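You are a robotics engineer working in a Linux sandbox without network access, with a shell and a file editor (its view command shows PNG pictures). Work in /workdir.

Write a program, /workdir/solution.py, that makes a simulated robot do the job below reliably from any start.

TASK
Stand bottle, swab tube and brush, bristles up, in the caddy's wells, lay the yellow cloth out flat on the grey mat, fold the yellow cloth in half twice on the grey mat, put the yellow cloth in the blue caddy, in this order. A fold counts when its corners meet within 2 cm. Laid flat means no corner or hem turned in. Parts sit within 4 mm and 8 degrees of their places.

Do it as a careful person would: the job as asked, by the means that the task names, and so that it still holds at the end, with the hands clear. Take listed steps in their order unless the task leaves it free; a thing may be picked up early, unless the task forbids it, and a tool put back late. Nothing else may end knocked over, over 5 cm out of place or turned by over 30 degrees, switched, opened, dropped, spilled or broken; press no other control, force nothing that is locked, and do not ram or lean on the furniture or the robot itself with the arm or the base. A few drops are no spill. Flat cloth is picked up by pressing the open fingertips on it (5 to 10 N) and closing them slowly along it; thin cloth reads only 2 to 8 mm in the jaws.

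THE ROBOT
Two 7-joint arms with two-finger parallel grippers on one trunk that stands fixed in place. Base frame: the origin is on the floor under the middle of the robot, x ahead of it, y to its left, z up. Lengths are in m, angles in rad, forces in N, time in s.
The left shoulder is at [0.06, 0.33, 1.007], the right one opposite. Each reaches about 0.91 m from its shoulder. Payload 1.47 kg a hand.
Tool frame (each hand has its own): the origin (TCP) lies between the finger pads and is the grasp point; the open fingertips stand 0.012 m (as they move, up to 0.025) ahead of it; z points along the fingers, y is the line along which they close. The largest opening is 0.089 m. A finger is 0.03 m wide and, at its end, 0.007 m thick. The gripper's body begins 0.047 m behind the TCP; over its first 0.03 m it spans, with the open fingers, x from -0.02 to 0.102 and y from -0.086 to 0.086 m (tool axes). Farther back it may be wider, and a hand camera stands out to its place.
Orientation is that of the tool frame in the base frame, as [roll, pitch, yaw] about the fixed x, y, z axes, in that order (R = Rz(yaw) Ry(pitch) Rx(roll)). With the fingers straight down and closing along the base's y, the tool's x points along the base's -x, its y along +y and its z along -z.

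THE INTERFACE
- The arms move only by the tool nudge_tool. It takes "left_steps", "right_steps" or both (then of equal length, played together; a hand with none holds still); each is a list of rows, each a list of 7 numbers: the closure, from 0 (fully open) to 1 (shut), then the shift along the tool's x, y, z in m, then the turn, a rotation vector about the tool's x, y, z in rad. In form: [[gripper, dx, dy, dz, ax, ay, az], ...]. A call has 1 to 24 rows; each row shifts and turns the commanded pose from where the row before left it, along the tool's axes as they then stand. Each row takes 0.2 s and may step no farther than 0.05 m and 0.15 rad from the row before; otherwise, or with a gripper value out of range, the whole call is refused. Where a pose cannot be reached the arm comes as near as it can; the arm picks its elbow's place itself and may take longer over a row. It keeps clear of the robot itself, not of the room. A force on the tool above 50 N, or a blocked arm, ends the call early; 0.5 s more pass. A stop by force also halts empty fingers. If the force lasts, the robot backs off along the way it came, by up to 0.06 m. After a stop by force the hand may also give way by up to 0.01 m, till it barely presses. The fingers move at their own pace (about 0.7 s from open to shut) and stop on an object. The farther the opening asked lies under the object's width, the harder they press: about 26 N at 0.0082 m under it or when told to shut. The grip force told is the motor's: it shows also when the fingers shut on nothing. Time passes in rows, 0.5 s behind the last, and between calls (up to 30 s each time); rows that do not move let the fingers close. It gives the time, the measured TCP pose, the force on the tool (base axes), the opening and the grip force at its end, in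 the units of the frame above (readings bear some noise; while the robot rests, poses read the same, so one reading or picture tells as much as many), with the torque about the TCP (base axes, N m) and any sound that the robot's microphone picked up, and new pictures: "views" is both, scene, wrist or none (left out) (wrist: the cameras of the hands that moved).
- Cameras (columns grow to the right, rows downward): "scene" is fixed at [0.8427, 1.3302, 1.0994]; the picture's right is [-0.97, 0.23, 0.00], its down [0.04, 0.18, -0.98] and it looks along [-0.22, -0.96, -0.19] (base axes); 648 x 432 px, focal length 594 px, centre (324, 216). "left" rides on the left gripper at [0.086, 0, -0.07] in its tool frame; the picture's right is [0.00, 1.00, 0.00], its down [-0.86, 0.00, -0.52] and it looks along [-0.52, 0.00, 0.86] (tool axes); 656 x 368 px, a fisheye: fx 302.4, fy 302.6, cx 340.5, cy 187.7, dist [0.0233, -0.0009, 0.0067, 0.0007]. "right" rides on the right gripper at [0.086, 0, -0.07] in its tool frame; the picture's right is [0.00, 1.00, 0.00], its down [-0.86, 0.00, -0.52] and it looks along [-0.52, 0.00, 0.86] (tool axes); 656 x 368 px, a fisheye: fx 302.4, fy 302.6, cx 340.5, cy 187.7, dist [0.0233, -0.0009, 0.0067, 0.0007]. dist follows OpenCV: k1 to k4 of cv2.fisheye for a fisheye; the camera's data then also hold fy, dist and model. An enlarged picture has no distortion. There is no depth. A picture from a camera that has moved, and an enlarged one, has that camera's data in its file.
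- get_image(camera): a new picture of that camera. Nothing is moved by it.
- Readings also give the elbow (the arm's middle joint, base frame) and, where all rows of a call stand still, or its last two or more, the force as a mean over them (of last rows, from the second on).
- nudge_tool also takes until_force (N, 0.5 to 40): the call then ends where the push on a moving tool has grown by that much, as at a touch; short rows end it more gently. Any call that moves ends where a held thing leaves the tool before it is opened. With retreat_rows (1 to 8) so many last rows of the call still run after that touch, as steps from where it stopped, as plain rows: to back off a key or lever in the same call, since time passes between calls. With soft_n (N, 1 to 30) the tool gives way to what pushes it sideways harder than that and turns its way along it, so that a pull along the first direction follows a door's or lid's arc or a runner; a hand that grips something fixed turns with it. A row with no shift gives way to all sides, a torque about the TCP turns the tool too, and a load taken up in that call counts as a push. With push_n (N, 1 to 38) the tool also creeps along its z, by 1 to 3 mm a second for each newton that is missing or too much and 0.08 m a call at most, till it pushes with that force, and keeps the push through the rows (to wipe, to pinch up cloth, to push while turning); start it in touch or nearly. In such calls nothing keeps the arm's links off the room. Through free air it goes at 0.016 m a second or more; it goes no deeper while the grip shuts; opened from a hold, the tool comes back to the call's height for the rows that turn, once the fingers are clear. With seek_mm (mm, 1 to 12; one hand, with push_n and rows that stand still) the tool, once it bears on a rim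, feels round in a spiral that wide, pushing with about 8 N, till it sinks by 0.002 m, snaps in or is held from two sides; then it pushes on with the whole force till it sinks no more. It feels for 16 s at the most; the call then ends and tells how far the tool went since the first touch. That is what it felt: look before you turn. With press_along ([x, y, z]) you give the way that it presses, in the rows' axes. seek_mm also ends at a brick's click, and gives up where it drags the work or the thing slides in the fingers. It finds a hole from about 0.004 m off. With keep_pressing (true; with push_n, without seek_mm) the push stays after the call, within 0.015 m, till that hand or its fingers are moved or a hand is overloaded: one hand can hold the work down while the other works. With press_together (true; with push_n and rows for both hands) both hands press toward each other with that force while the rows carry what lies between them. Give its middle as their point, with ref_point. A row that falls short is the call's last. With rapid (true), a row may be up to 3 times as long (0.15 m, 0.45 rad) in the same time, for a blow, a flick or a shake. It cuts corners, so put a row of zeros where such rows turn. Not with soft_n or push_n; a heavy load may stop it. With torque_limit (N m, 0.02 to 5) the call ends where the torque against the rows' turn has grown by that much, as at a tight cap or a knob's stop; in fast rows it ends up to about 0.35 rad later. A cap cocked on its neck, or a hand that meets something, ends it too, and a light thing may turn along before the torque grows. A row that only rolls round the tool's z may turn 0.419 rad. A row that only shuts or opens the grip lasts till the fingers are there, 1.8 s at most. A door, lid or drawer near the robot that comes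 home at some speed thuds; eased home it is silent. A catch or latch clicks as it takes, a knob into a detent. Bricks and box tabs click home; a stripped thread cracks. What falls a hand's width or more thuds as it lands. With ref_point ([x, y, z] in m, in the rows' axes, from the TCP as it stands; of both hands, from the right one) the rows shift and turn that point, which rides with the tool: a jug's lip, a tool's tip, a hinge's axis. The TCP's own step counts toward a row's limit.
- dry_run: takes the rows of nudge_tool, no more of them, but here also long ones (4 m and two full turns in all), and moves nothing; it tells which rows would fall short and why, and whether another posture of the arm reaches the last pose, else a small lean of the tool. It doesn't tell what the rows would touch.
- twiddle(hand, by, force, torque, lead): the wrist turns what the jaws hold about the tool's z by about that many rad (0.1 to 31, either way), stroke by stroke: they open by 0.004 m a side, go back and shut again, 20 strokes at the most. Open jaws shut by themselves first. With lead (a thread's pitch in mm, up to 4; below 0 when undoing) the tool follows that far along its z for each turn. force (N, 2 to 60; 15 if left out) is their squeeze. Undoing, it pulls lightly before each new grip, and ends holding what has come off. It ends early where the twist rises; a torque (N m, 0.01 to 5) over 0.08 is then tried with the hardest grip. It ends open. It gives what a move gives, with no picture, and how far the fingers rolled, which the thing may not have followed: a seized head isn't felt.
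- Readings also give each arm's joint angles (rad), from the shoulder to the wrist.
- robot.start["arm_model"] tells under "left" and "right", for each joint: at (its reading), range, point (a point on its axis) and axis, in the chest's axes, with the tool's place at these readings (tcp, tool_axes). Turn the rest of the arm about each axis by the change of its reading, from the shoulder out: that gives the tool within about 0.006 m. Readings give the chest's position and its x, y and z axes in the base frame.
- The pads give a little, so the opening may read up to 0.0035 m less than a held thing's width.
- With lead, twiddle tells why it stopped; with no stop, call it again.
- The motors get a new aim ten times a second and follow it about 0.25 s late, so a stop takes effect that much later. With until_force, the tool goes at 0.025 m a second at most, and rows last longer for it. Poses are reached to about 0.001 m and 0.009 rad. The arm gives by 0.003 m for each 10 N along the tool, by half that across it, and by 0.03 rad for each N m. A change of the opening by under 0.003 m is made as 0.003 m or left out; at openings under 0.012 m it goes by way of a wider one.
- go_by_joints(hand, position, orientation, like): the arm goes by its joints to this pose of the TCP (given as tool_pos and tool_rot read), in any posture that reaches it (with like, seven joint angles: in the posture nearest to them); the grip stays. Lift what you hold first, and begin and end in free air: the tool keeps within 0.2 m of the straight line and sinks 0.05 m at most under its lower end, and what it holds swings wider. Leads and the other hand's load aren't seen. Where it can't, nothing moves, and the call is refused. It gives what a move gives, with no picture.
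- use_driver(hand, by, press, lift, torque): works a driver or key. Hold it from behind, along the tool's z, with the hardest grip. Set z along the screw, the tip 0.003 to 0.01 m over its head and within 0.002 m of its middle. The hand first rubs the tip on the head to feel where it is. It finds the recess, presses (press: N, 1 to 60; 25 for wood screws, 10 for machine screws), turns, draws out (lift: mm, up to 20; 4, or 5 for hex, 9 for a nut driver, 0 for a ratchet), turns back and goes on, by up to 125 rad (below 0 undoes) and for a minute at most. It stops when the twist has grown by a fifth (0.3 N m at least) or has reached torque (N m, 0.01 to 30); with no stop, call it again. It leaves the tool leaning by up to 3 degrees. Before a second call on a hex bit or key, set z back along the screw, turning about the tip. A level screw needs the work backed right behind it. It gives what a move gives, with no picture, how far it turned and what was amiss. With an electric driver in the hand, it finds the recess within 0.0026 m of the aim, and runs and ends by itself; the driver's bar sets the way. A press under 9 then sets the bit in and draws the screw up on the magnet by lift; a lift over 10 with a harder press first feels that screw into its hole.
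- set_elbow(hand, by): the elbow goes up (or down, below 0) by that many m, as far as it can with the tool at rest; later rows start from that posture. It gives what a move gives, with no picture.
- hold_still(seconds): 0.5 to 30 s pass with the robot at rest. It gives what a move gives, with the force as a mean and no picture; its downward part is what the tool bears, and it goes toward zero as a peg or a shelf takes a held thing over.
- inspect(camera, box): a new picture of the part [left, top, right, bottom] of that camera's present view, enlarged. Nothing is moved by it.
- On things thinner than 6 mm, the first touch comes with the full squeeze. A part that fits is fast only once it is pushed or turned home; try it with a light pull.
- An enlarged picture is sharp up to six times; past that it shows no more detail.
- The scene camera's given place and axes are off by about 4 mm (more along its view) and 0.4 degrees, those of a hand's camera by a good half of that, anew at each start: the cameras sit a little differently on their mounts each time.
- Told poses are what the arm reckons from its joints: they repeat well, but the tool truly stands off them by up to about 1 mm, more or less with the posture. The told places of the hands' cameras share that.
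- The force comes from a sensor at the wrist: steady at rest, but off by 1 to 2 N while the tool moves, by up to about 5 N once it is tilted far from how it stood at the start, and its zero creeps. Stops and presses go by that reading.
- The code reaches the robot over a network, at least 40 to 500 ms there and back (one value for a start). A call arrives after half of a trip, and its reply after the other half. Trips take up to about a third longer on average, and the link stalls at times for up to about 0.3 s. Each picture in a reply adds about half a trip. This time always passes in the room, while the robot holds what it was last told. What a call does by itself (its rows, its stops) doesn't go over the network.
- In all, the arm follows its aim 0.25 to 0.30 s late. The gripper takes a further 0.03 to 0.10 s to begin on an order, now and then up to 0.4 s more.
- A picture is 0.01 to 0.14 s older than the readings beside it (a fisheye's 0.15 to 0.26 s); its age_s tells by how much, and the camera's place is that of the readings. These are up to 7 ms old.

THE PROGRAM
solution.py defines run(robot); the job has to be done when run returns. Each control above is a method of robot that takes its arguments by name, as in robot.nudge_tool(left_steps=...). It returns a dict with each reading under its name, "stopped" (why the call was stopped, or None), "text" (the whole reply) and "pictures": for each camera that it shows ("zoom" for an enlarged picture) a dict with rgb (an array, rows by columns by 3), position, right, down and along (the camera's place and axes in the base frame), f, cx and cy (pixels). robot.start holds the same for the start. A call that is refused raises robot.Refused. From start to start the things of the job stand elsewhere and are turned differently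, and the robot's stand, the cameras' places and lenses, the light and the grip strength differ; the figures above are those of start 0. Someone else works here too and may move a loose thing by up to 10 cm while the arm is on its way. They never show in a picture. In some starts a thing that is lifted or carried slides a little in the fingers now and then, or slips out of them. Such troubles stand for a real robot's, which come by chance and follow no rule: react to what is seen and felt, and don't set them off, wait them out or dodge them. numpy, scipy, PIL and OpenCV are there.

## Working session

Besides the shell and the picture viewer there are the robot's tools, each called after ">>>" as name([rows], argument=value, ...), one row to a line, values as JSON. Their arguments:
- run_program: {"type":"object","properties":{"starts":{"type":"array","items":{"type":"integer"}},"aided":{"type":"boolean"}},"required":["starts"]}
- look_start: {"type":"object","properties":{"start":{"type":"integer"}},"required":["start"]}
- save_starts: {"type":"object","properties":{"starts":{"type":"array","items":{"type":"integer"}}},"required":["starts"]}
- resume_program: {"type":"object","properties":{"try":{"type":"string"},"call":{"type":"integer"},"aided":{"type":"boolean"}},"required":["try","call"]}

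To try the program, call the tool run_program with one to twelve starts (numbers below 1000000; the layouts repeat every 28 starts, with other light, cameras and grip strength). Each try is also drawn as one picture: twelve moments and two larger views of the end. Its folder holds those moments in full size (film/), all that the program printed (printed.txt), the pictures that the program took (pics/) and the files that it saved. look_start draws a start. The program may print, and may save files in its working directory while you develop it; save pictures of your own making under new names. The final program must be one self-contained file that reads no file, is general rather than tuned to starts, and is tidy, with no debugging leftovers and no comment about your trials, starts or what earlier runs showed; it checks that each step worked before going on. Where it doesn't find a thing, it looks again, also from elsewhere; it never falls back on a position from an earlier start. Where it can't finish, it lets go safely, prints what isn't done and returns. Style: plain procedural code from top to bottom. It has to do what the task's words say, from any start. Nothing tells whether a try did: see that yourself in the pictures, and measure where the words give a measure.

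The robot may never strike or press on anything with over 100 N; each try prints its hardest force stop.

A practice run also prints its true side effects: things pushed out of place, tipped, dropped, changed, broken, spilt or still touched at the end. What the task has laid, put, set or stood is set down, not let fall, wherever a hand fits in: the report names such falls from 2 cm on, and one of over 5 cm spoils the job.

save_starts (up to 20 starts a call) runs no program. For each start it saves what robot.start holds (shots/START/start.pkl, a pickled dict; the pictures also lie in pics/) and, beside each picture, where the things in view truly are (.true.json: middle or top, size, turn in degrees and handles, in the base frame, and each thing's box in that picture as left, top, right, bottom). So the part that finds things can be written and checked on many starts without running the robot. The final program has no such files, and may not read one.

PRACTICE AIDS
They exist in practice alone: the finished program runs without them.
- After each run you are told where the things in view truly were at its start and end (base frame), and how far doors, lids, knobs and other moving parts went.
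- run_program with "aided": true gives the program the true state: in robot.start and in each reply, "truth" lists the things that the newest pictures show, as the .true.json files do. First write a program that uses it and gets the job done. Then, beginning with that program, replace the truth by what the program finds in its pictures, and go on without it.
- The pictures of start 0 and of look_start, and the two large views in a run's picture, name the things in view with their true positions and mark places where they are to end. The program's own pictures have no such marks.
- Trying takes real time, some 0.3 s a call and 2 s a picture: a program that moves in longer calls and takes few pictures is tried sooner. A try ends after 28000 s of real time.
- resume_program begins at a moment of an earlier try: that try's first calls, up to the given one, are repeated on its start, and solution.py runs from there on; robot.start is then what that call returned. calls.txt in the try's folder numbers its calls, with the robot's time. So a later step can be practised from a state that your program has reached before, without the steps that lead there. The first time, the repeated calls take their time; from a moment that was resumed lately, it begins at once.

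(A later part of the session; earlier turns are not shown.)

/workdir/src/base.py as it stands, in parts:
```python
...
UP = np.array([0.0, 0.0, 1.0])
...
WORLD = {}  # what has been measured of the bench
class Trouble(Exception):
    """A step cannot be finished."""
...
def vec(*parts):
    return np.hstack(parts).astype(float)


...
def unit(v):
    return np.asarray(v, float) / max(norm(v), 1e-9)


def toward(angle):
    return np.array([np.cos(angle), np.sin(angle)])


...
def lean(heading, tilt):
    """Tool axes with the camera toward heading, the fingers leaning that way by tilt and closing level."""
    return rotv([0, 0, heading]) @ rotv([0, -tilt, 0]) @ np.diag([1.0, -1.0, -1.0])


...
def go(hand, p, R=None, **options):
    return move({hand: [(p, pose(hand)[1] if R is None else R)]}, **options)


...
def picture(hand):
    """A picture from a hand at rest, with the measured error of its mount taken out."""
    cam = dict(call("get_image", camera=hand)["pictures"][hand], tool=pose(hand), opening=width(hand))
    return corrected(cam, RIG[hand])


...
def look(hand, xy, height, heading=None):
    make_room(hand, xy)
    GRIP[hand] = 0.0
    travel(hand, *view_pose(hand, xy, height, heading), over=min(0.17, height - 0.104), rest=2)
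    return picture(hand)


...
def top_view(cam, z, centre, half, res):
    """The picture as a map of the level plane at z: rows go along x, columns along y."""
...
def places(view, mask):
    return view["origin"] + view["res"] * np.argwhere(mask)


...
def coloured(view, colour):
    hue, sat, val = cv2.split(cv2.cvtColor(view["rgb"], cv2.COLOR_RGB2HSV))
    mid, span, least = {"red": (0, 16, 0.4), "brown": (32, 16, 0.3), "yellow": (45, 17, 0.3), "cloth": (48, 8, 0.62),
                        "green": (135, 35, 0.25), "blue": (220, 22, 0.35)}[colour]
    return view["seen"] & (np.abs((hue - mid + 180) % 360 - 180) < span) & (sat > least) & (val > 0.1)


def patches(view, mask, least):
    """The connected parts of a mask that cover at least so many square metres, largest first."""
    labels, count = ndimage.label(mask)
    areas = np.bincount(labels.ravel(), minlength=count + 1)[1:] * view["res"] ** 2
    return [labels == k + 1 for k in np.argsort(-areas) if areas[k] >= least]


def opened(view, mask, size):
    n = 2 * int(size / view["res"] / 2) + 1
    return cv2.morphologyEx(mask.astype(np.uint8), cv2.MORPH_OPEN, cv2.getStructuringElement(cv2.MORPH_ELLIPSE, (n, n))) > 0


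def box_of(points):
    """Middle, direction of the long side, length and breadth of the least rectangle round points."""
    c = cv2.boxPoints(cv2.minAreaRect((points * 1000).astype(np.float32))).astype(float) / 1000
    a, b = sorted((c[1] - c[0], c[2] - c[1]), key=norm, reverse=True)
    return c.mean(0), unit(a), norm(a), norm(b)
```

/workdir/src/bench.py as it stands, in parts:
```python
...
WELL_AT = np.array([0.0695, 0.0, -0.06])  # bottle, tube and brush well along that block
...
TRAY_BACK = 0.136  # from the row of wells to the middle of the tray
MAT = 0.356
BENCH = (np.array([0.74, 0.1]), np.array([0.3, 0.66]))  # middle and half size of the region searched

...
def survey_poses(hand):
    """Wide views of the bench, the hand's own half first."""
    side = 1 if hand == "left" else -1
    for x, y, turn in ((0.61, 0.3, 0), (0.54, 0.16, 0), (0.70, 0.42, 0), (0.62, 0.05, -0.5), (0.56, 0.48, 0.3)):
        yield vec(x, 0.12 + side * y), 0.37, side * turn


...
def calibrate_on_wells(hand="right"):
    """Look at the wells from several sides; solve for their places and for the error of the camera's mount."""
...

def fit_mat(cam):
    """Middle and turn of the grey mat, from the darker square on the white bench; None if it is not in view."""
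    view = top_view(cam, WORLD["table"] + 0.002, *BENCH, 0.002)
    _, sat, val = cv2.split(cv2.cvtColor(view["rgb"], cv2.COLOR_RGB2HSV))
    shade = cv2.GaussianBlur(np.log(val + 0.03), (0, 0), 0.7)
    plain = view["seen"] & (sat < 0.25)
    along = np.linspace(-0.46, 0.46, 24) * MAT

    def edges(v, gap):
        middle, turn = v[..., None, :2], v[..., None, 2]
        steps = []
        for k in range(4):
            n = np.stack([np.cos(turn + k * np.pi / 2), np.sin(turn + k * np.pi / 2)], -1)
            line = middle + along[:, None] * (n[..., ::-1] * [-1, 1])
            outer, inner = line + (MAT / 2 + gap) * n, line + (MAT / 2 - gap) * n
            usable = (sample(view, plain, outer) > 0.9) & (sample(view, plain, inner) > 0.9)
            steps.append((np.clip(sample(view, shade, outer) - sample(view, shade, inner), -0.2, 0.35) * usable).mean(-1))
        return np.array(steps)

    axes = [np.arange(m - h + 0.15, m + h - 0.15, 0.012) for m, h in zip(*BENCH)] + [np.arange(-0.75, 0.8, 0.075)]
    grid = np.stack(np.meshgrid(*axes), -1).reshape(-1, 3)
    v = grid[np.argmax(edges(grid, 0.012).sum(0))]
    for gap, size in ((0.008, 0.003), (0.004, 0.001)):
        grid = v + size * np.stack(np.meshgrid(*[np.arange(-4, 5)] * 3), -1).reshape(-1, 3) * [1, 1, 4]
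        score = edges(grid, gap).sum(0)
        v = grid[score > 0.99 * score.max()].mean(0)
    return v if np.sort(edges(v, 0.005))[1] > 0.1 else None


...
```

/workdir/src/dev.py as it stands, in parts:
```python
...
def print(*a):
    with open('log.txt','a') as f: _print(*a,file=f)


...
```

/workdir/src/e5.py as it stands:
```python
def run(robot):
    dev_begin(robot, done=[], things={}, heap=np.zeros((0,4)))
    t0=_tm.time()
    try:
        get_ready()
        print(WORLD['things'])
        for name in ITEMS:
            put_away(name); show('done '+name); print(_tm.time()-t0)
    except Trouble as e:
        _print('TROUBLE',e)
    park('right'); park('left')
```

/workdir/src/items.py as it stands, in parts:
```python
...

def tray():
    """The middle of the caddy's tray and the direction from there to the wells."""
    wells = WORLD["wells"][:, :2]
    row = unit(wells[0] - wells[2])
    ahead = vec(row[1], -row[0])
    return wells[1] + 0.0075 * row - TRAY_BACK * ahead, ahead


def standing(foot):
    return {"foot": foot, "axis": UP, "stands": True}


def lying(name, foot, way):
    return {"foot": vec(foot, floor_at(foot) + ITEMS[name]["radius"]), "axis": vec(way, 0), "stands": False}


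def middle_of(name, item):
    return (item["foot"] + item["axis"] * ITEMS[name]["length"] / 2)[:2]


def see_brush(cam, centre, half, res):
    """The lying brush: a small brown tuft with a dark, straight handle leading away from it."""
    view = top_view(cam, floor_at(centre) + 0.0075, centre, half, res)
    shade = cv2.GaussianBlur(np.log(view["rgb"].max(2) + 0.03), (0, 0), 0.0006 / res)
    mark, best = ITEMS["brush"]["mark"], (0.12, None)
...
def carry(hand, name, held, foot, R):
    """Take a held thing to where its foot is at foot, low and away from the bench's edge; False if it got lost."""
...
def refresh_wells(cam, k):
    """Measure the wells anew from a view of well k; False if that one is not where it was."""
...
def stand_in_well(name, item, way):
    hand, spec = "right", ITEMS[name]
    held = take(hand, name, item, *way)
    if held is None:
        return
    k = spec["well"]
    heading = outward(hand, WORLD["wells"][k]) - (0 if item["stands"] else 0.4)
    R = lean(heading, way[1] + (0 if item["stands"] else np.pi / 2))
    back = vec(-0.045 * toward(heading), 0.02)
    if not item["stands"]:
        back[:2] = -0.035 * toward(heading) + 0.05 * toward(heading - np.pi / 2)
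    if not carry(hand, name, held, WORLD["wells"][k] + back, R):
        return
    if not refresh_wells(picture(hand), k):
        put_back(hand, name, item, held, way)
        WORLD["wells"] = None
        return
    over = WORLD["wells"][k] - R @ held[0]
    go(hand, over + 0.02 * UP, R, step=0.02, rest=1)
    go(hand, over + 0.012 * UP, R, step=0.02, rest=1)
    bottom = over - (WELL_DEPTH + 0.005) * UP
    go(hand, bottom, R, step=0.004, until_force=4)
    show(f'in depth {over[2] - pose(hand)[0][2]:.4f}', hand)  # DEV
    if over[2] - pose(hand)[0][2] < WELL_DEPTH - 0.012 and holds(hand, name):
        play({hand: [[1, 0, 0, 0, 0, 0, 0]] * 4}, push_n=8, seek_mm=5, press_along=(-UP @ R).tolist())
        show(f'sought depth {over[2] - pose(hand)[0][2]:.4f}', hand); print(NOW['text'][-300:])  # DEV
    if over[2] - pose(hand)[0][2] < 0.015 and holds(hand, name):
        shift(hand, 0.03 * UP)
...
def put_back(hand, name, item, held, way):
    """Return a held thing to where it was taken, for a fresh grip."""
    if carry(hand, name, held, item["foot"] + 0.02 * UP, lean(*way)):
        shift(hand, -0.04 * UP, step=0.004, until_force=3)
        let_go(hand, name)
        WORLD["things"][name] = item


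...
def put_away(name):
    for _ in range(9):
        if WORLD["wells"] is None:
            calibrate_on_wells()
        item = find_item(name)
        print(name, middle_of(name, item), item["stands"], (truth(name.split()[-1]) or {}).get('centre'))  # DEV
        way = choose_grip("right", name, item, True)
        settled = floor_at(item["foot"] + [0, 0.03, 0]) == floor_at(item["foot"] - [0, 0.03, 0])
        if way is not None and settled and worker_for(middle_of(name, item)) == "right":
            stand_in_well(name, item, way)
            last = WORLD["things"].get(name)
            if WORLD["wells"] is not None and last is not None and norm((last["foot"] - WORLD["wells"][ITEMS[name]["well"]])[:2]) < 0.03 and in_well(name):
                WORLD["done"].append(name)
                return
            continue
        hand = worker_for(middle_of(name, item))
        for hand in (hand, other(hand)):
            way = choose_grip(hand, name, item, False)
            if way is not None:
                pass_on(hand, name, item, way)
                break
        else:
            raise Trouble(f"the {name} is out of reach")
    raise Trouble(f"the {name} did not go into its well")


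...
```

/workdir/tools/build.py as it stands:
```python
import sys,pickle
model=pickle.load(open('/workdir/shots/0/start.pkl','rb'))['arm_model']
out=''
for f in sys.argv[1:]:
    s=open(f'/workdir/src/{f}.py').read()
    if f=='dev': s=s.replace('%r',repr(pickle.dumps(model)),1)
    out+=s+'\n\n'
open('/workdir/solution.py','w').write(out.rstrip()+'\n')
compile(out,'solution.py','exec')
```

View /workdir/out/t.jpg

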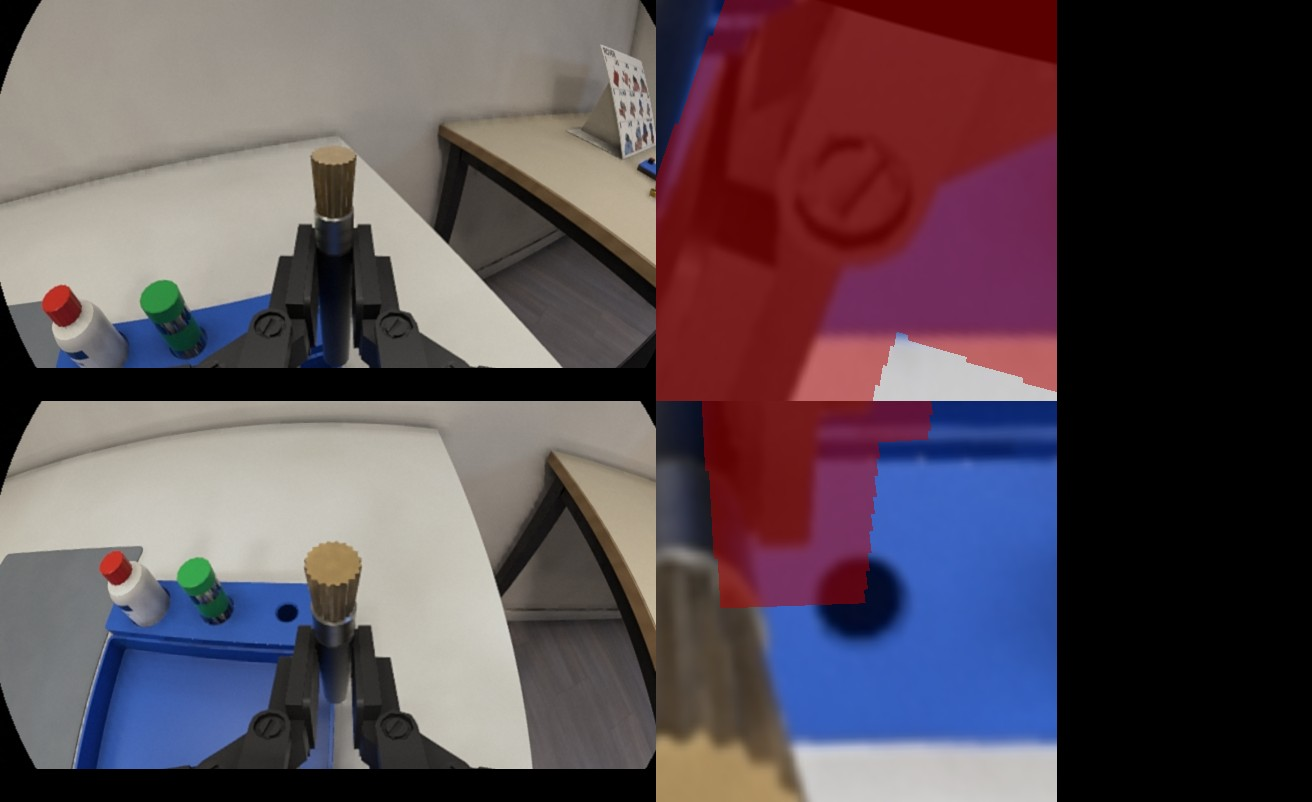

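```bash
cd /workdir && python3 - <<'E'
s=open('src/items.py').read()
old=s[s.index('    R = lean(heading, way[1] + (0 if item'):s.index('    go(hand, over + 0.012 * UP')]
new='''    R = lean(heading, way[1] + (0 if item["stands"] else np.pi / 2))
    back = -0.045 * toward(heading) if item["stands"] else -0.09 * toward(heading) + 0.05 * toward(heading - np.pi / 2)
    if not carry(hand, name, held, WORLD["wells"][k] + vec(back, 0.02), R if item["stands"] else lean(heading, 0.95)):
        return
    if not refresh_wells(picture(hand), k):
        put_back(hand, name, item, held, way)
        find_wells_again()
        return
    over = WORLD["wells"][k] - R @ held[0]
    if not carry(hand, name, held, WORLD["wells"][k] + 0.02 * UP, R):
        return
'''
s=s.replace(old,new)
s=s.replace('''        if WORLD["wells"] is None:
            calibrate_on_wells()
''','')
s=s.replace('if WORLD["wells"] is not None and last is not None','if last is not None')
open('src/items.py','w').write(s)
s=open('src/bench.py').read()
s=s.replace('''def fit_mat(cam):''','''def tray():
    """The middle of the caddy's tray and the direction from there to the wells."""
    wells = WORLD["wells"][:, :2]
    row = unit(wells[0] - wells[2])
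    ahead = vec(row[1], -row[0])
    return wells[1] + 0.0075 * row - TRAY_BACK * ahead, ahead


def find_wells_again(hand="right"):
    """Place the wells anew by the caddy's outline, which shows also when they are filled."""
    middle, ahead = tray()
    for xy, height, heading in [(middle + 0.02 * ahead, 0.37, 0.0), *survey_poses(hand)]:
        view = top_view(look(hand, xy, height, heading), WORLD["table"] + 0.03, *BENCH, 0.0015)
        for patch in patches(view, opened(view, coloured(view, "blue"), 0.003), 0.02):
            middle, way, length, breadth = box_of(places(view, patch))
            print('caddy box', middle, way, length, breadth)  # DEV
            if abs(length - CADDY[0]) < 0.02 and abs(breadth - CADDY[1]) < 0.02:
                ahead = way * np.sign(way @ ahead)
                WORLD["wells"][:, :2] = middle + (TRAY_BACK - 0.028) * ahead + np.outer(WELL_AT - 0.0075, [-ahead[1], ahead[0]])
                return
    raise Trouble("the caddy was not found")


def fit_mat(cam):''')
s=s.replace('MAT = 0.356\n','CADDY = (0.272, 0.216)\nMAT = 0.356\n')
open('src/bench.py','w').write(s)
s=open('src/items.py').read()
s=s.replace(s[s.index('def tray():'):s.index('def standing')],'')
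open('src/items.py','w').write(s)
s=open('src/e5.py').read()
s=s.replace("    except Trouble","        print(WORLD['wells']); find_wells_again(); print(WORLD['wells'])\n    except Trouble")
open('src/e5.py','w').write(s)
E
python3 tools/build.py base bench items dev e5
```

```text
(no output)
```

>>> run_program(starts=[1,2,8,18,25,7], aided=true)

```text
start 1: the program ran to its end; ended at 274 s after 169 calls; force stops 0; side effects: none; picture: runs/017_start1/film.png
truly, at the start (base frame, m): flux cleaner bottle middle [0.534, 0.335, 0.79], turned 116.0 degrees; swab tube middle [0.517, 0.615, 0.784], turned 92.0 degrees; flux brush middle [0.568, 0.497, 0.747], turned 179.0 degrees; yellow cloth middle [0.766, 0.458, 0.759], its own corners [[0.808, 0.498, 0.741], [0.788, 0.351, 0.741], [0.794, 0.365, 0.743], [0.644, 0.544, 0.741]], 33% lying open; grey mat top [0.71, 0.13, 0.742], turned -90.0 degrees; blue caddy top [0.647, -0.19, 0.744], turned -90.0 degrees; blue caddy middle [0.675, -0.19, 0.76], turned -90.0 degrees
truly, at the end (base frame, m): flux cleaner bottle middle [0.747, -0.117, 0.794], turned 69.0 degrees; swab tube middle [0.745, -0.187, 0.788], turned 25.0 degrees; flux brush middle [0.745, -0.248, 0.808], turned -51.0 degrees; yellow cloth middle [0.766, 0.458, 0.759], its own corners [[0.808, 0.498, 0.741], [0.788, 0.351, 0.741], [0.794, 0.365, 0.743], [0.644, 0.544, 0.741]], 33% lying open; grey mat top [0.71, 0.13, 0.742], turned -90.0 degrees; blue caddy top [0.61, -0.177, 0.744], turned -91.0 degrees; blue caddy middle [0.638, -0.178, 0.76], turned -91.0 degrees
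TROUBLE the brush was not found

start 2: the program ran to its end; ended at 332 s after 175 calls; force stops 0; side effects: none; picture: runs/017_start2/film.png
truly, at the start (base frame, m): flux cleaner bottle middle [0.576, 0.331, 0.79], turned -107.0 degrees; swab tube middle [0.517, 0.233, 0.784], turned -88.0 degrees; flux brush middle [0.563, 0.466, 0.747], turned 175.0 degrees; yellow cloth middle [0.773, 0.434, 0.76], its own corners [[0.787, 0.468, 0.741], [0.857, 0.396, 0.769], [0.834, 0.377, 0.784], [0.643, 0.454, 0.741]], 28% lying open; grey mat top [0.71, 0.08, 0.742], turned -90.0 degrees; blue caddy top [0.647, -0.24, 0.744], turned -90.0 degrees; blue caddy middle [0.675, -0.24, 0.76], turned -90.0 degrees
truly, at the end (base frame, m): flux cleaner bottle middle [0.803, -0.18, 0.794], turned -153.0 degrees; swab tube middle [0.798, -0.249, 0.788], turned -130.0 degrees; flux brush middle [0.794, -0.309, 0.808], turned -37.0 degrees; yellow cloth middle [0.773, 0.434, 0.76], its own corners [[0.787, 0.468, 0.741], [0.857, 0.396, 0.769], [0.834, 0.377, 0.784], [0.643, 0.454, 0.741]], 28% lying open; grey mat top [0.71, 0.08, 0.742], turned -90.0 degrees; blue caddy top [0.663, -0.233, 0.744], turned -94.0 degrees; blue caddy middle [0.691, -0.235, 0.76], turned -94.0 degrees

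start 8: the program ran to its end; ended at 300 s after 152 calls; force stops 0; side effects: none; picture: runs/017_start8/film.png
truly, at the start (base frame, m): flux cleaner bottle middle [0.679, 0.583, 0.79], turned -114.0 degrees; swab tube middle [0.56, 0.33, 0.784], turned -42.0 degrees; flux brush middle [0.547, 0.489, 0.747], turned -162.0 degrees; yellow cloth middle [0.743, 0.467, 0.757], its own corners [[0.761, 0.498, 0.741], [0.82, 0.436, 0.741], [0.807, 0.422, 0.772], [0.604, 0.513, 0.741]], 30% lying open; grey mat top [0.71, 0.13, 0.742], turned -90.0 degrees; blue caddy top [0.647, -0.19, 0.744], turned -90.0 degrees; blue caddy middle [0.675, -0.19, 0.76], turned -90.0 degrees
truly, at the end (base frame, m): flux cleaner bottle middle [0.784, -0.129, 0.794], turned -82.0 degrees; swab tube middle [0.783, -0.197, 0.788], turned -94.0 degrees; flux brush middle [0.783, -0.258, 0.808], turned -33.0 degrees; yellow cloth middle [0.743, 0.467, 0.757], its own corners [[0.761, 0.498, 0.741], [0.82, 0.436, 0.741], [0.807, 0.422, 0.772], [0.604, 0.513, 0.741]], 30% lying open; grey mat top [0.71, 0.13, 0.742], turned -90.0 degrees; blue caddy top [0.647, -0.189, 0.744], turned -90.0 degrees; blue caddy middle [0.675, -0.189, 0.76], turned -90.0 degrees

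start 18: the program ran to its end; ended at 510 s after 240 calls; force stops 0; side effects: none; picture: runs/017_start18/film.png
truly, at the start (base frame, m): flux cleaner bottle middle [0.556, 0.297, 0.79], turned -89.0 degrees; swab tube middle [0.547, 0.369, 0.784], turned -97.0 degrees; flux brush middle [0.661, 0.536, 0.747], turned 154.0 degrees; yellow cloth middle [0.791, 0.41, 0.757], its own corners [[0.809, 0.454, 0.741], [0.878, 0.397, 0.741], [0.861, 0.352, 0.76], [0.651, 0.439, 0.741]], 30% lying open; grey mat top [0.71, 0.08, 0.742], turned -90.0 degrees; blue caddy top [0.647, -0.24, 0.744], turned -90.0 degrees; blue caddy middle [0.675, -0.24, 0.76], turned -90.0 degrees
truly, at the end (base frame, m): flux cleaner bottle middle [0.846, -0.175, 0.794], turned -100.0 degrees; swab tube middle [0.845, -0.246, 0.788], turned -157.0 degrees; flux brush middle [0.834, -0.303, 0.844], turned -66.0 degrees; yellow cloth middle [0.791, 0.41, 0.757], its own corners [[0.809, 0.454, 0.741], [0.878, 0.397, 0.741], [0.861, 0.352, 0.76], [0.651, 0.439, 0.741]], 30% lying open; grey mat top [0.71, 0.08, 0.742], turned -90.0 degrees; blue caddy top [0.709, -0.236, 0.744], turned -91.0 degrees; blue caddy middle [0.737, -0.236, 0.76], turned -91.0 degrees

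start 25: the program ran to its end; ended at 343 s after 181 calls; force stops 0; side effects: none; picture: runs/017_start25/film.png
truly, at the start (base frame, m): flux cleaner bottle middle [0.532, 0.28, 0.791], turned 68.0 degrees; swab tube middle [0.58, 0.344, 0.784], turned 62.0 degrees; flux brush middle [0.567, 0.467, 0.747], turned 174.0 degrees; yellow cloth middle [0.749, 0.443, 0.756], its own corners [[0.778, 0.458, 0.743], [0.824, 0.393, 0.749], [0.794, 0.364, 0.777], [0.623, 0.519, 0.741]], 33% lying open; grey mat top [0.71, 0.08, 0.742], turned -90.0 degrees; blue caddy top [0.647, -0.24, 0.744], turned -90.0 degrees; blue caddy middle [0.675, -0.24, 0.76], turned -90.0 degrees
truly, at the end (base frame, m): flux cleaner bottle middle [0.813, -0.177, 0.794], turned 14.0 degrees; swab tube middle [0.814, -0.247, 0.788], turned 19.0 degrees; flux brush middle [0.935, -0.281, 0.748], turned -136.0 degrees; yellow cloth middle [0.749, 0.443, 0.756], its own corners [[0.778, 0.458, 0.743], [0.824, 0.393, 0.749], [0.794, 0.364, 0.777], [0.623, 0.519, 0.741]], 33% lying open; grey mat top [0.71, 0.08, 0.742], turned -90.0 degrees; blue caddy top [0.678, -0.24, 0.744], turned -90.0 degrees; blue caddy middle [0.706, -0.24, 0.76], turned -90.0 degrees
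TROUBLE the brush is out of reach

start 7: the program ran to its end; ended at 308 s after 163 calls; force stops 0; side effects: none; picture: runs/017_start7/film.png
truly, at the start (base frame, m): flux cleaner bottle middle [0.537, 0.303, 0.79], turned -100.0 degrees; swab tube middle [0.56, 0.393, 0.784], turned -103.0 degrees; flux brush middle [0.549, 0.502, 0.747], turned 166.0 degrees; yellow cloth middle [0.773, 0.41, 0.759], its own corners [[0.795, 0.468, 0.741], [0.843, 0.36, 0.741], [0.84, 0.365, 0.768], [0.649, 0.47, 0.741]], 27% lying open; grey mat top [0.71, 0.08, 0.742], turned -90.0 degrees; blue caddy top [0.647, -0.24, 0.744], turned -90.0 degrees; blue caddy middle [0.675, -0.24, 0.76], turned -90.0 degrees
truly, at the end (base frame, m): flux cleaner bottle middle [0.75, -0.165, 0.794], turned -147.0 degrees; swab tube middle [0.751, -0.234, 0.788], turned -164.0 degrees; flux brush middle [0.749, -0.295, 0.808], turned -75.0 degrees; yellow cloth middle [0.773, 0.41, 0.759], its own corners [[0.795, 0.468, 0.741], [0.843, 0.36, 0.741], [0.84, 0.365, 0.768], [0.649, 0.47, 0.741]], 27% lying open; grey mat top [0.71, 0.08, 0.742], turned -90.0 degrees; blue caddy top [0.614, -0.225, 0.744], turned -91.0 degrees; blue caddy middle [0.642, -0.225, 0.76], turned -91.0 degrees
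TROUBLE the brush was not found
```

```bash
cd /workdir && for s in 1 2 8 18 25 7; do echo == $s; grep -A60 -m1 "^brush" runs/017_start$s/log.txt | tail -n +5 | cut -c1-190 | head -16; done
```

```text
== 1
[181.8] carried stop= | l p=[0.6302 0.0384 0.7825] w=0.0144 gf=27.5 F=[-0.2, 0.3, -0.4]
[183.5] set down stop=stopped in row 5 (left hand): the force on the tool changed by as much | l p=[0.6304 0.0384 0.7685] w=0.0144 gf=27.7 F=[0.1, 0.3, 0.3]
brush [0.6197 0.0484] False [0.618, 0.049, 0.749]
[202.6] gripped stop= | r p=[0.6315 0.0383 0.767 ] w=0.0144 gf=27.5 F=[-0.5, -0.4, 3.0]
[208.8] carried stop= | r p=[ 0.714  -0.2875  0.8756] w=0.0144 gf=27.2 F=[-0.4, -0.2, 1.1]
well 2 [ 0.7836 -0.2575  0.7802] [ 0.7816 -0.2571  0.7802] [-2.344, -0.688, 2.553, 2.053, 0.77, -0.354, -0.068]
[211.4] carried stop=stopped in row 10 (right hand): the arm was blocked (hand on something | r p=[ 0.7657 -0.2518  0.8823] w=0.0144 gf=27.3 F=[-0.6, -0.1, 1.5]
in well? brush [ 0.7452 -0.2469] 0.9848545248701192 [ 0.7816 -0.2571  0.7432]
== 2
[282.0] carried stop= | l p=[ 0.6273 -0.0119  0.7787] w=0.0143 gf=27.5 F=[0.1, -0.1, -0.4]
[283.7] set down stop=stopped in row 5 (left hand): the force on the tool changed by as much | l p=[ 0.6269 -0.0113  0.7675] w=0.0143 gf=27.7 F=[0.6, 0.1, 0.2]
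brush [ 0.6159 -0.0006] False [0.615, 0.0, 0.749]
[304.7] gripped stop= | r p=[ 0.6262 -0.0113  0.7673] w=0.0143 gf=27.2 F=[-0.8, -0.3, 2.6]
[311.2] carried stop= | r p=[ 0.7218 -0.3348  0.8743] w=0.0143 gf=27.3 F=[-0.3, 0.1, -0.1]
well 2 [ 0.7939 -0.3094  0.7801] [ 0.795  -0.31    0.7801] [0.422, 0.538, -0.497, 1.84, -1.962, 0.147, 2.375]
[314.5] carried stop= | r p=[ 0.7772 -0.3033  0.8793] w=0.0143 gf=27.5 F=[-0.3, -0.2, -0.1]
[319.3] in depth 0.0351 stop=stopped in row 14 (right hand): the force on the tool changed by as mu | r p=[ 0.7783 -0.3033  0.8239] w=0.0143 gf=28.0 F=[-0.5, -0.2, 0.8]
in well? brush [ 0.7953 -0.3091] 0.9009562578080701 [ 0.7939 -0.3094  0.7431]
[327.5] done brush stop= | l p=[0.4984 0.4992 1.0005] w=0.0325 gf=0.0 F=[0.6, -0.3, -0.2] | r p=[ 0.7569 -0.3104  0.9259] w=0.0886 gf=0.0 F=[-0.6, -0.1, 0.1]
375.96394538879395
[[ 0.8031 -0.1802  0.7801]
 [ 0.7982 -0.2495  0.7801]
 [ 0.7939 -0.3094  0.7801]]
caddy box [ 0.6939 -0.2343] [ 0.9975 -0.0702] 0.275528835306824 0.22174658288555368
[[ 0.806  -0.18    0.7801]
== 8
brush [0.6213 0.0416] False [0.62, 0.043, 0.749]
[265.5] gripped stop= | r p=[0.6325 0.0321 0.7675] w=0.0143 gf=27.7 F=[0.2, 0.5, 3.4]
[272.0] carried stop= | r p=[ 0.7122 -0.2876  0.876 ] w=0.0143 gf=28.2 F=[0.1, 0.7, 0.3]
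well 2 [ 0.783  -0.258   0.7806] [ 0.7832 -0.2576  0.7806] [0.14, 0.454, -0.072, 1.909, -1.986, 0.311, 2.255]
[275.4] carried stop= | r p=[ 0.7668 -0.2526  0.8788] w=0.0143 gf=27.6 F=[0.1, 0.8, 0.4]
[278.4] in depth -0.0017 stop=stopped in row 5 (right hand): the force on the tool changed by as muc | r p=[ 0.7669 -0.2532  0.861 ] w=0.0143 gf=27.9 F=[0.0, 0.8, 1.7]
[287.7] sought depth 0.0339 stop=stopped in row 4 (right hand): it sank and bears again, or is held fro | r p=[ 0.7622 -0.2515  0.8254] w=0.0143 gf=27.8 F=[0.1, 1.0, 2.0]
.283]
the right tool went since the first touch: [-0.0048, 0.0018, -0.0351]
chest position: [0.0, -0.0, 1.007]
chest axes: [[1.0, 0.0, 0.0], [0.0, 1.0, 0.0], [0.0, 0.0, 1.0]]
stopped in row 4 (right hand): it sank and bears again, or is held from two sides; the commanded pose is now the measured one
in well? brush [ 0.7835 -0.2575] 0.9016553695184997 [ 0.783  -0.258   0.7436]
[295.2] done brush stop= | l p=[0.4986 0.4999 0.9997] w=0.0324 gf=0.1 F=[-0.1, -0.3, 0.0] | r p=[ 0.7463 -0.2616  0.926 ] w=0.0888 gf=0.1 F=[0.0, 0.3, 0.6]
313.00930666923523
[[ 0.7828 -0.1279  0.7806]
== 18
[239.4] gripped stop= | l p=[0.6681 0.1336 0.7674] w=0.0148 gf=26.7 F=[0.0, 0.8, 3.0]
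[244.6] carried stop= | l p=[ 0.625  -0.0157  0.7804] w=0.0144 gf=27.1 F=[-0.4, 0.1, 0.0]
[246.6] set down stop=stopped in row 5 (left hand): the force on the tool changed by as much | l p=[ 0.6248 -0.0159  0.7678] w=0.0144 gf=27.1 F=[0.1, 0.1, 0.7]
brush [ 0.6135 -0.0064] False [0.613, -0.004, 0.749]
[269.7] gripped stop= | r p=[ 0.6241 -0.0168  0.7671] w=0.0148 gf=27.2 F=[0.0, -0.1, 2.7]
[276.6] carried stop= | r p=[ 0.7117 -0.3339  0.8744] w=0.0144 gf=27.0 F=[0.0, -1.4, -1.5]
well 2 [ 0.7818 -0.309   0.7803] [ 0.7819 -0.3083  0.7803] [-2.513, -0.654, 2.693, 2.03, 0.923, -0.403, -0.272]
[280.4] carried stop= | r p=[ 0.7673 -0.3029  0.8863] w=0.0144 gf=28.0 F=[-0.3, -1.8, -1.9]
[283.8] in depth -0.0372 stop=stopped in row 6 (right hand): the arm was blocked (hand on something  | r p=[ 0.774  -0.3022  0.8964] w=0.0144 gf=27.7 F=[-0.2, -1.8, -1.6]
[285.7] sought depth -0.0435 stop=stopped in row 4 (right hand): the arm was blocked (hand on something  | r p=[ 0.7792 -0.3016  0.9027] w=0.0144 gf=26.8 F=[0.0, -2.0, -2.0]
 N
chest position: [-0.0, 0.0001, 1.0071]
chest axes: [[1.0, 0.0, 0.0001], [0.0, 1.0, 0.0], [-0.0001, 0.0, 1.0]]
hardest press of base, trunk or arm so far: 57 N
stops so far: 3
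stopped in row 4 (right hand): the arm was blocked (hand on something outside); the commanded pose is now the measured one
== 25
[216.1] carried stop= | l p=[ 0.6276 -0.0133  0.7774] w=0.0143 gf=27.9 F=[-0.3, 0.2, -0.4]
[217.9] set down stop=stopped in row 5 (left hand): the force on the tool changed by as much | l p=[ 0.6277 -0.0131  0.7659] w=0.0143 gf=27.4 F=[-0.4, 0.2, -0.1]
brush [ 0.6198 -0.0033] False [0.618, -0.002, 0.749]
[239.0] gripped stop= | r p=[ 0.6309 -0.0136  0.7673] w=0.0150 gf=27.5 F=[-0.1, 0.1, 2.3]
[245.4] carried stop= | r p=[ 0.71   -0.3336  0.8751] w=0.0143 gf=27.9 F=[0.7, 0.4, -1.1]
well 2 [ 0.7829 -0.3079  0.7805] [ 0.7834 -0.3071  0.7805] [-2.52, -0.646, 2.704, 2.037, 0.918, -0.408, -0.269]
[248.7] carried stop= | r p=[ 0.7686 -0.3004  0.8866] w=0.0143 gf=27.7 F=[0.9, 0.8, -1.2]
[251.7] in depth -0.0355 stop=stopped in row 6 (right hand): the arm was blocked (hand on something  | r p=[ 0.7754 -0.2987  0.8951] w=0.0143 gf=27.8 F=[0.8, 1.0, -1.5]
[253.5] sought depth -0.0416 stop=stopped in row 4 (right hand): the arm was blocked (hand on something  | r p=[ 0.781  -0.2973  0.9012] w=0.0143 gf=27.8 F=[0.9, 0.9, -1.5]
osition: [-0.0003, 0.0003, 1.0071]
chest axes: [[1.0, 0.0, 0.0001], [0.0, 1.0, -0.0001], [-0.0001, 0.0001, 1.0]]
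hardest press of base, trunk or arm so far: 56 N
stops so far: 3
stopped in row 4 (right hand): the arm was blocked (hand on something outside); the commanded pose is now the measured one
[260.5] carried stop= | r p=[ 0.6308 -0.0134  0.7874] w=0.0143 gf=27.8 F=[0.6, 0.5, -1.1]
brush [ 0.6201 -0.0026] False [0.619, -0.002, 0.749]
== 7
brush [ 0.6148 -0.0084] False [0.614, -0.008, 0.749]
[228.2] gripped stop= | r p=[ 0.6263 -0.0185  0.767 ] w=0.0148 gf=24.8 F=[-0.6, 0.1, 2.3]
[234.7] carried stop= | r p=[ 0.7107 -0.3321  0.8756] w=0.0144 gf=25.0 F=[-0.5, -0.5, -0.9]
well 2 [ 0.7828 -0.3074  0.7802] [ 0.7823 -0.3079  0.7802] [-2.52, -0.648, 2.71, 2.028, 0.944, -0.41, -0.298]
[238.1] carried stop= | r p=[ 0.7685 -0.3033  0.8889] w=0.0144 gf=24.4 F=[-1.1, -1.4, -1.5]
in well? brush [ 0.7479 -0.2937] 0.9570555304813892 [ 0.7828 -0.3074  0.7432]
```

```bash
cd /workdir && cut -c1-200 runs/017_start2/log.txt | sed -n '5,52p'; echo; cut -c1-200 runs/017_start8/log.txt | sed -n '5,30p'; echo;  grep -A8 -m1 "^brush" runs/017_start18/log.txt | cut -c1-200
```

```text
{'bottle': {'foot': array([0.574 , 0.3301, 0.7401]), 'axis': array([0., 0., 1.]), 'stands': True}, 'brush': {'foot': array([0.5694, 0.53  , 0.7476]), 'axis': array([-0.1213, -0.9926,  0.    ]), 'stand
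bottle [0.5746 0.3307] True [0.576, 0.331, 0.79]
[48.6] gripped stop= | l p=[0.571  0.3311 0.8116] w=0.0388 gf=27.5 F=[0.7, -0.4, -0.3]
[56.6] carried stop= | l p=[ 0.6162 -0.0026  0.826 ] w=0.0388 gf=26.9 F=[0.5, -0.4, -1.5]
[58.4] set down stop=stopped in row 5 (left hand): the force on the tool changed by as much | l p=[ 0.6157 -0.0024  0.8134] w=0.0388 gf=27.7 F=[0.6, -0.3, 0.0]
bottle [ 0.621  -0.0049] True [0.62, -0.005, 0.792]
[77.9] gripped stop= | r p=[ 0.6181 -0.0063  0.8143] w=0.0392 gf=28.6 F=[0.1, -0.2, 0.3]
[83.1] carried stop= | r p=[ 0.7358 -0.1885  0.8737] w=0.0395 gf=27.4 F=[-0.1, 0.1, -0.6]
well 0 [ 0.7838 -0.1786  0.7801] [ 0.7833 -0.1776  0.7801] [-0.318, 0.651, 0.578, 1.738, -0.798, 0.372, 0.543]
[85.6] carried stop= | r p=[ 0.7806 -0.1791  0.8724] w=0.0395 gf=28.3 F=[0.0, -0.1, -0.8]
[87.9] in depth -0.0170 stop=stopped in row 3 (right hand): the force on the tool changed by as muc | r p=[ 0.7812 -0.1794  0.8693] w=0.0395 gf=27.7 F=[-0.1, -0.3, 0.2]
[105.3] sought depth -0.0155 stop= | r p=[ 0.7868 -0.1808  0.8678] w=0.0388 gf=27.7 F=[0.6, 2.3, 7.0]
 0.457]
right_elbow: [0.3029, -0.3568, 1.1769]
right joints allow a turn about the tool's z of: [3.665, -3.665]
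the right tool went since the first touch: [0.005, -0.0019, -0.0014]
chest position: [-0.0001, 0.0001, 1.0068]
chest axes: [[1.0, 0.0, 0.0002], [0.0, 1.0, -0.0001], [-0.0002, 0.0001, 1.0]]
[111.2] carried stop= | r p=[ 0.6184 -0.0067  0.8332] w=0.0388 gf=26.9 F=[0.2, -0.1, 0.4]
bottle [ 0.6215 -0.0054] True [0.621, -0.006, 0.792]
[126.6] gripped stop= | r p=[ 0.618  -0.0067  0.8138] w=0.0388 gf=28.0 F=[0.2, 0.0, 0.3]
[131.9] carried stop= | r p=[ 0.7374 -0.1879  0.8716] w=0.0392 gf=28.5 F=[-0.1, -0.1, -0.8]
well 0 [ 0.7838 -0.1786  0.7801] None [-0.271, 0.641, 0.518, 1.738, -0.723, 0.349, 0.489]
[136.3] carried stop= | r p=[ 0.6188 -0.0076  0.8344] w=0.0388 gf=27.5 F=[-0.2, 0.0, -0.7]
caddy box [ 0.6942 -0.2336] [ 0.9975 -0.0712] 0.2759397724202767 0.22164955076951284
bottle [ 0.6191 -0.0042] True [0.619, -0.005, 0.792]
[155.8] gripped stop= | r p=[ 0.6164 -0.0059  0.8127] w=0.0388 gf=26.9 F=[-0.5, 0.1, 0.2]
[161.1] carried stop= | r p=[ 0.7608 -0.1876  0.8721] w=0.0388 gf=27.5 F=[-0.2, 0.1, -0.8]
well 0 [ 0.8064 -0.1794  0.7801] [ 0.8031 -0.1802  0.7801] [-0.234, 0.707, 0.504, 1.623, -0.695, 0.403, 0.456]
[163.5] carried stop= | r p=[ 0.7998 -0.1806  0.8707] w=0.0388 gf=26.7 F=[-0.4, 0.0, -0.9]
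[168.4] in depth 0.0360 stop=stopped in row 14 (right hand): the force on the tool changed by as mu | r p=[ 0.8008 -0.1807  0.8147] w=0.0388 gf=27.4 F=[-0.4, -0.1, 0.0]
in well? bottle [ 0.8043 -0.1798] 1.00585020837315 [ 0.8031 -0.1802  0.7431]
[173.0] done bottle stop= | l p=[0.5014 0.5001 0.9991] w=0.0584 gf=0.1 F=[0.5, -0.2, -0.7] | r p=[ 0.766  -0.1871  0.9249] w=0.0889 gf=0.0 F=[-0.3, -0.2, 0.2]
196.95863938331604
swab tube [0.5155 0.2311] True [0.517, 0.233, 0.784]
[189.7] gripped stop= | l p=[0.5126 0.2311 0.8114] w=0.0252 gf=28.0 F=[0.5, -0.2, -0.5]
[200.8] carried stop= | l p=[ 0.6166 -0.0031  0.8265] w=0.0252 gf=27.2 F=[0.8, -0.3, -0.5]
[202.7] set down stop=stopped in row 5 (left hand): the force on the tool changed by as much | l p=[ 0.6161 -0.0031  0.8135] w=0.0252 gf=27.6 F=[0.4, -0.4, -0.1]
swab tube [ 0.62   -0.0054] True [0.62, -0.006, 0.786]
[221.5] gripped stop= | r p=[ 0.6168 -0.0065  0.8135] w=0.0252 gf=27.7 F=[-0.4, -0.1, 0.3]
[227.6] carried stop= | r p=[ 0.7502 -0.2552  0.8715] w=0.0252 gf=27.7 F=[-0.4, 0.0, -0.1]
well 1 [ 0.7982 -0.2495  0.7801] [ 0.7988 -0.2499  0.7801] [-0.14, 0.586, 0.258, 1.763, -0.394, 0.276, 0.279]
[230.1] carried stop= | r p=[ 0.7947 -0.2497  0.871 ] w=0.0252 gf=27.4 F=[-0.4, 0.1, 0.1]
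[234.9] in depth 0.0358 stop=stopped in row 14 (right hand): the force on the tool changed by as mu | r p=[ 0.7965 -0.2497  0.8157] w=0.0252 gf=27.0 F=[-0.4, 0.0, 0.5]
in well? swab tube [ 0.7991 -0.2489] 1.0016654343114597 [ 0.7982 -0.2495  0.7431]
[239.9] done swab tube stop= | l p=[0.4994 0.499  1.002 ] w=0.0451 gf=0.0 F=[0.6, -0.4, -0.4] | r p=[ 0.7606 -0.2528  0.9255] w=0.0889 gf=0.0 F=[-0.3, 0.1, 0.2]
272.888236284256
brush [0.5614 0.4646] False [0.563, 0.466, 0.747]

{'bottle': {'foot': array([0.6781, 0.5806, 0.7406]), 'axis': array([0., 0., 1.]), 'stands': True}, 'swab tube': {'foot': array([0.5608, 0.3265, 0.7406]), 'axis': array([0., 0., 1.]), 'stands': True}, 
bottle [0.6797 0.5835] True [0.679, 0.583, 0.79]
[50.0] gripped stop= | l p=[0.6767 0.5826 0.8116] w=0.0389 gf=27.8 F=[-0.2, -0.3, 0.0]
[60.3] carried stop= | l p=[0.618  0.0415 0.8232] w=0.0389 gf=27.6 F=[0.0, -0.1, -1.0]
[62.0] set down stop=stopped in row 5 (left hand): the force on the tool changed by as much | l p=[0.6179 0.0416 0.8136] w=0.0389 gf=27.5 F=[-0.2, 0.0, 0.0]
bottle [0.6202 0.0405] True [0.62, 0.04, 0.792]
[82.6] gripped stop= | r p=[0.6187 0.039  0.8139] w=0.0389 gf=27.2 F=[-0.1, 0.0, 0.2]
[86.0] carried stop=stopped in row 9 (right hand): the held thing left the tool; the comma | r p=[ 0.6991 -0.0425  0.8651] w=0.0000 gf=23.0 F=[-0.1, -0.1, 0.3]
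bottle [0.7448 0.0048] False [0.743, 0.004, 0.762]
[101.8] gripped stop= | r p=[0.7528 0.0089 0.7774] w=0.0389 gf=27.8 F=[-0.1, 0.3, 0.3]
[107.3] carried stop= | r p=[0.6239 0.0365 0.7902] w=0.0389 gf=27.6 F=[-0.1, 0.4, -0.5]
[109.2] set down stop=stopped in row 5 (right hand): the force on the tool changed by as muc | r p=[0.6239 0.0367 0.7773] w=0.0389 gf=27.9 F=[0.1, 0.7, 0.6]
bottle [0.6172 0.0436] False [0.615, 0.044, 0.762]
[128.4] gripped stop= | r p=[0.6324 0.0302 0.7779] w=0.0389 gf=28.2 F=[-0.1, -0.1, 0.5]
[134.1] carried stop= | r p=[ 0.6985 -0.1677  0.871 ] w=0.0389 gf=27.8 F=[-0.1, 0.6, -0.5]
well 0 [ 0.7828 -0.1279  0.7806] [ 0.7829 -0.1272  0.7806] [0.436, 0.487, -0.204, 1.876, -1.972, 0.264, 2.293]
[137.1] carried stop= | r p=[ 0.7672 -0.1259  0.8713] w=0.0389 gf=27.9 F=[-0.1, 0.4, -0.4]
[142.0] in depth 0.0342 stop=stopped in row 14 (right hand): the force on the tool changed by as mu | r p=[ 0.7683 -0.1266  0.8171] w=0.0389 gf=27.6 F=[-0.2, 0.4, 0.4]
in well? bottle [ 0.7844 -0.129 ] 1.0163433171089702 [ 0.7828 -0.1279  0.7436]
[148.9] done bottle stop= | l p=[0.5008 0.499  1.0009] w=0.0581 gf=0.1 F=[-0.1, -0.5, -0.2] | r p=[ 0.7477 -0.1378  0.9265] w=0.0888 gf=0.2 F=[-0.2, 0.2, 0.4]
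153.82451939582825
swab tube [0.561  0.3294] True [0.56, 0.33, 0.784]
[162.0] gripped stop= | l p=[0.5577 0.3299 0.8115] w=0.0257 gf=27.8 F=[-0.2, -0.5, -0.1]
[173.3] carried stop= | l p=[0.6175 0.0404 0.826 ] w=0.0257 gf=27.4 F=[0.0, -0.3, -0.2]
[175.1] set down stop=stopped in row 5 (left hand): the force on the tool changed by as much | l p=[0.6174 0.0405 0.8133] w=0.0257 gf=27.4 F=[-0.3, -0.3, 0.2]
swab tube [0.6191 0.0393] True [0.619, 0.039, 0.786]

brush [0.6623 0.5347] False [0.661, 0.536, 0.747]
[202.7] gripped stop= | l p=[0.6555 0.5219 0.7654] w=0.0148 gf=26.3 F=[-0.5, 0.5, 3.0]
[213.9] carried stop= | l p=[0.6672 0.1313 0.7798] w=0.0144 gf=26.6 F=[-0.2, 0.7, -0.2]
brush [0.6545 0.1316] False [0.653, 0.129, 0.749]
[239.4] gripped stop= | l p=[0.6681 0.1336 0.7674] w=0.0148 gf=26.7 F=[0.0, 0.8, 3.0]
[244.6] carried stop= | l p=[ 0.625  -0.0157  0.7804] w=0.0144 gf=27.1 F=[-0.4, 0.1, 0.0]
[246.6] set down stop=stopped in row 5 (left hand): the force on the tool changed by as much | l p=[ 0.6248 -0.0159  0.7678] w=0.0144 gf=27.1 F=[0.1, 0.1, 0.7]
brush [ 0.6135 -0.0064] False [0.613, -0.004, 0.749]
[269.7] gripped stop= | r p=[ 0.6241 -0.0168  0.7671] w=0.0148 gf=27.2 F=[0.0, -0.1, 2.7]
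```

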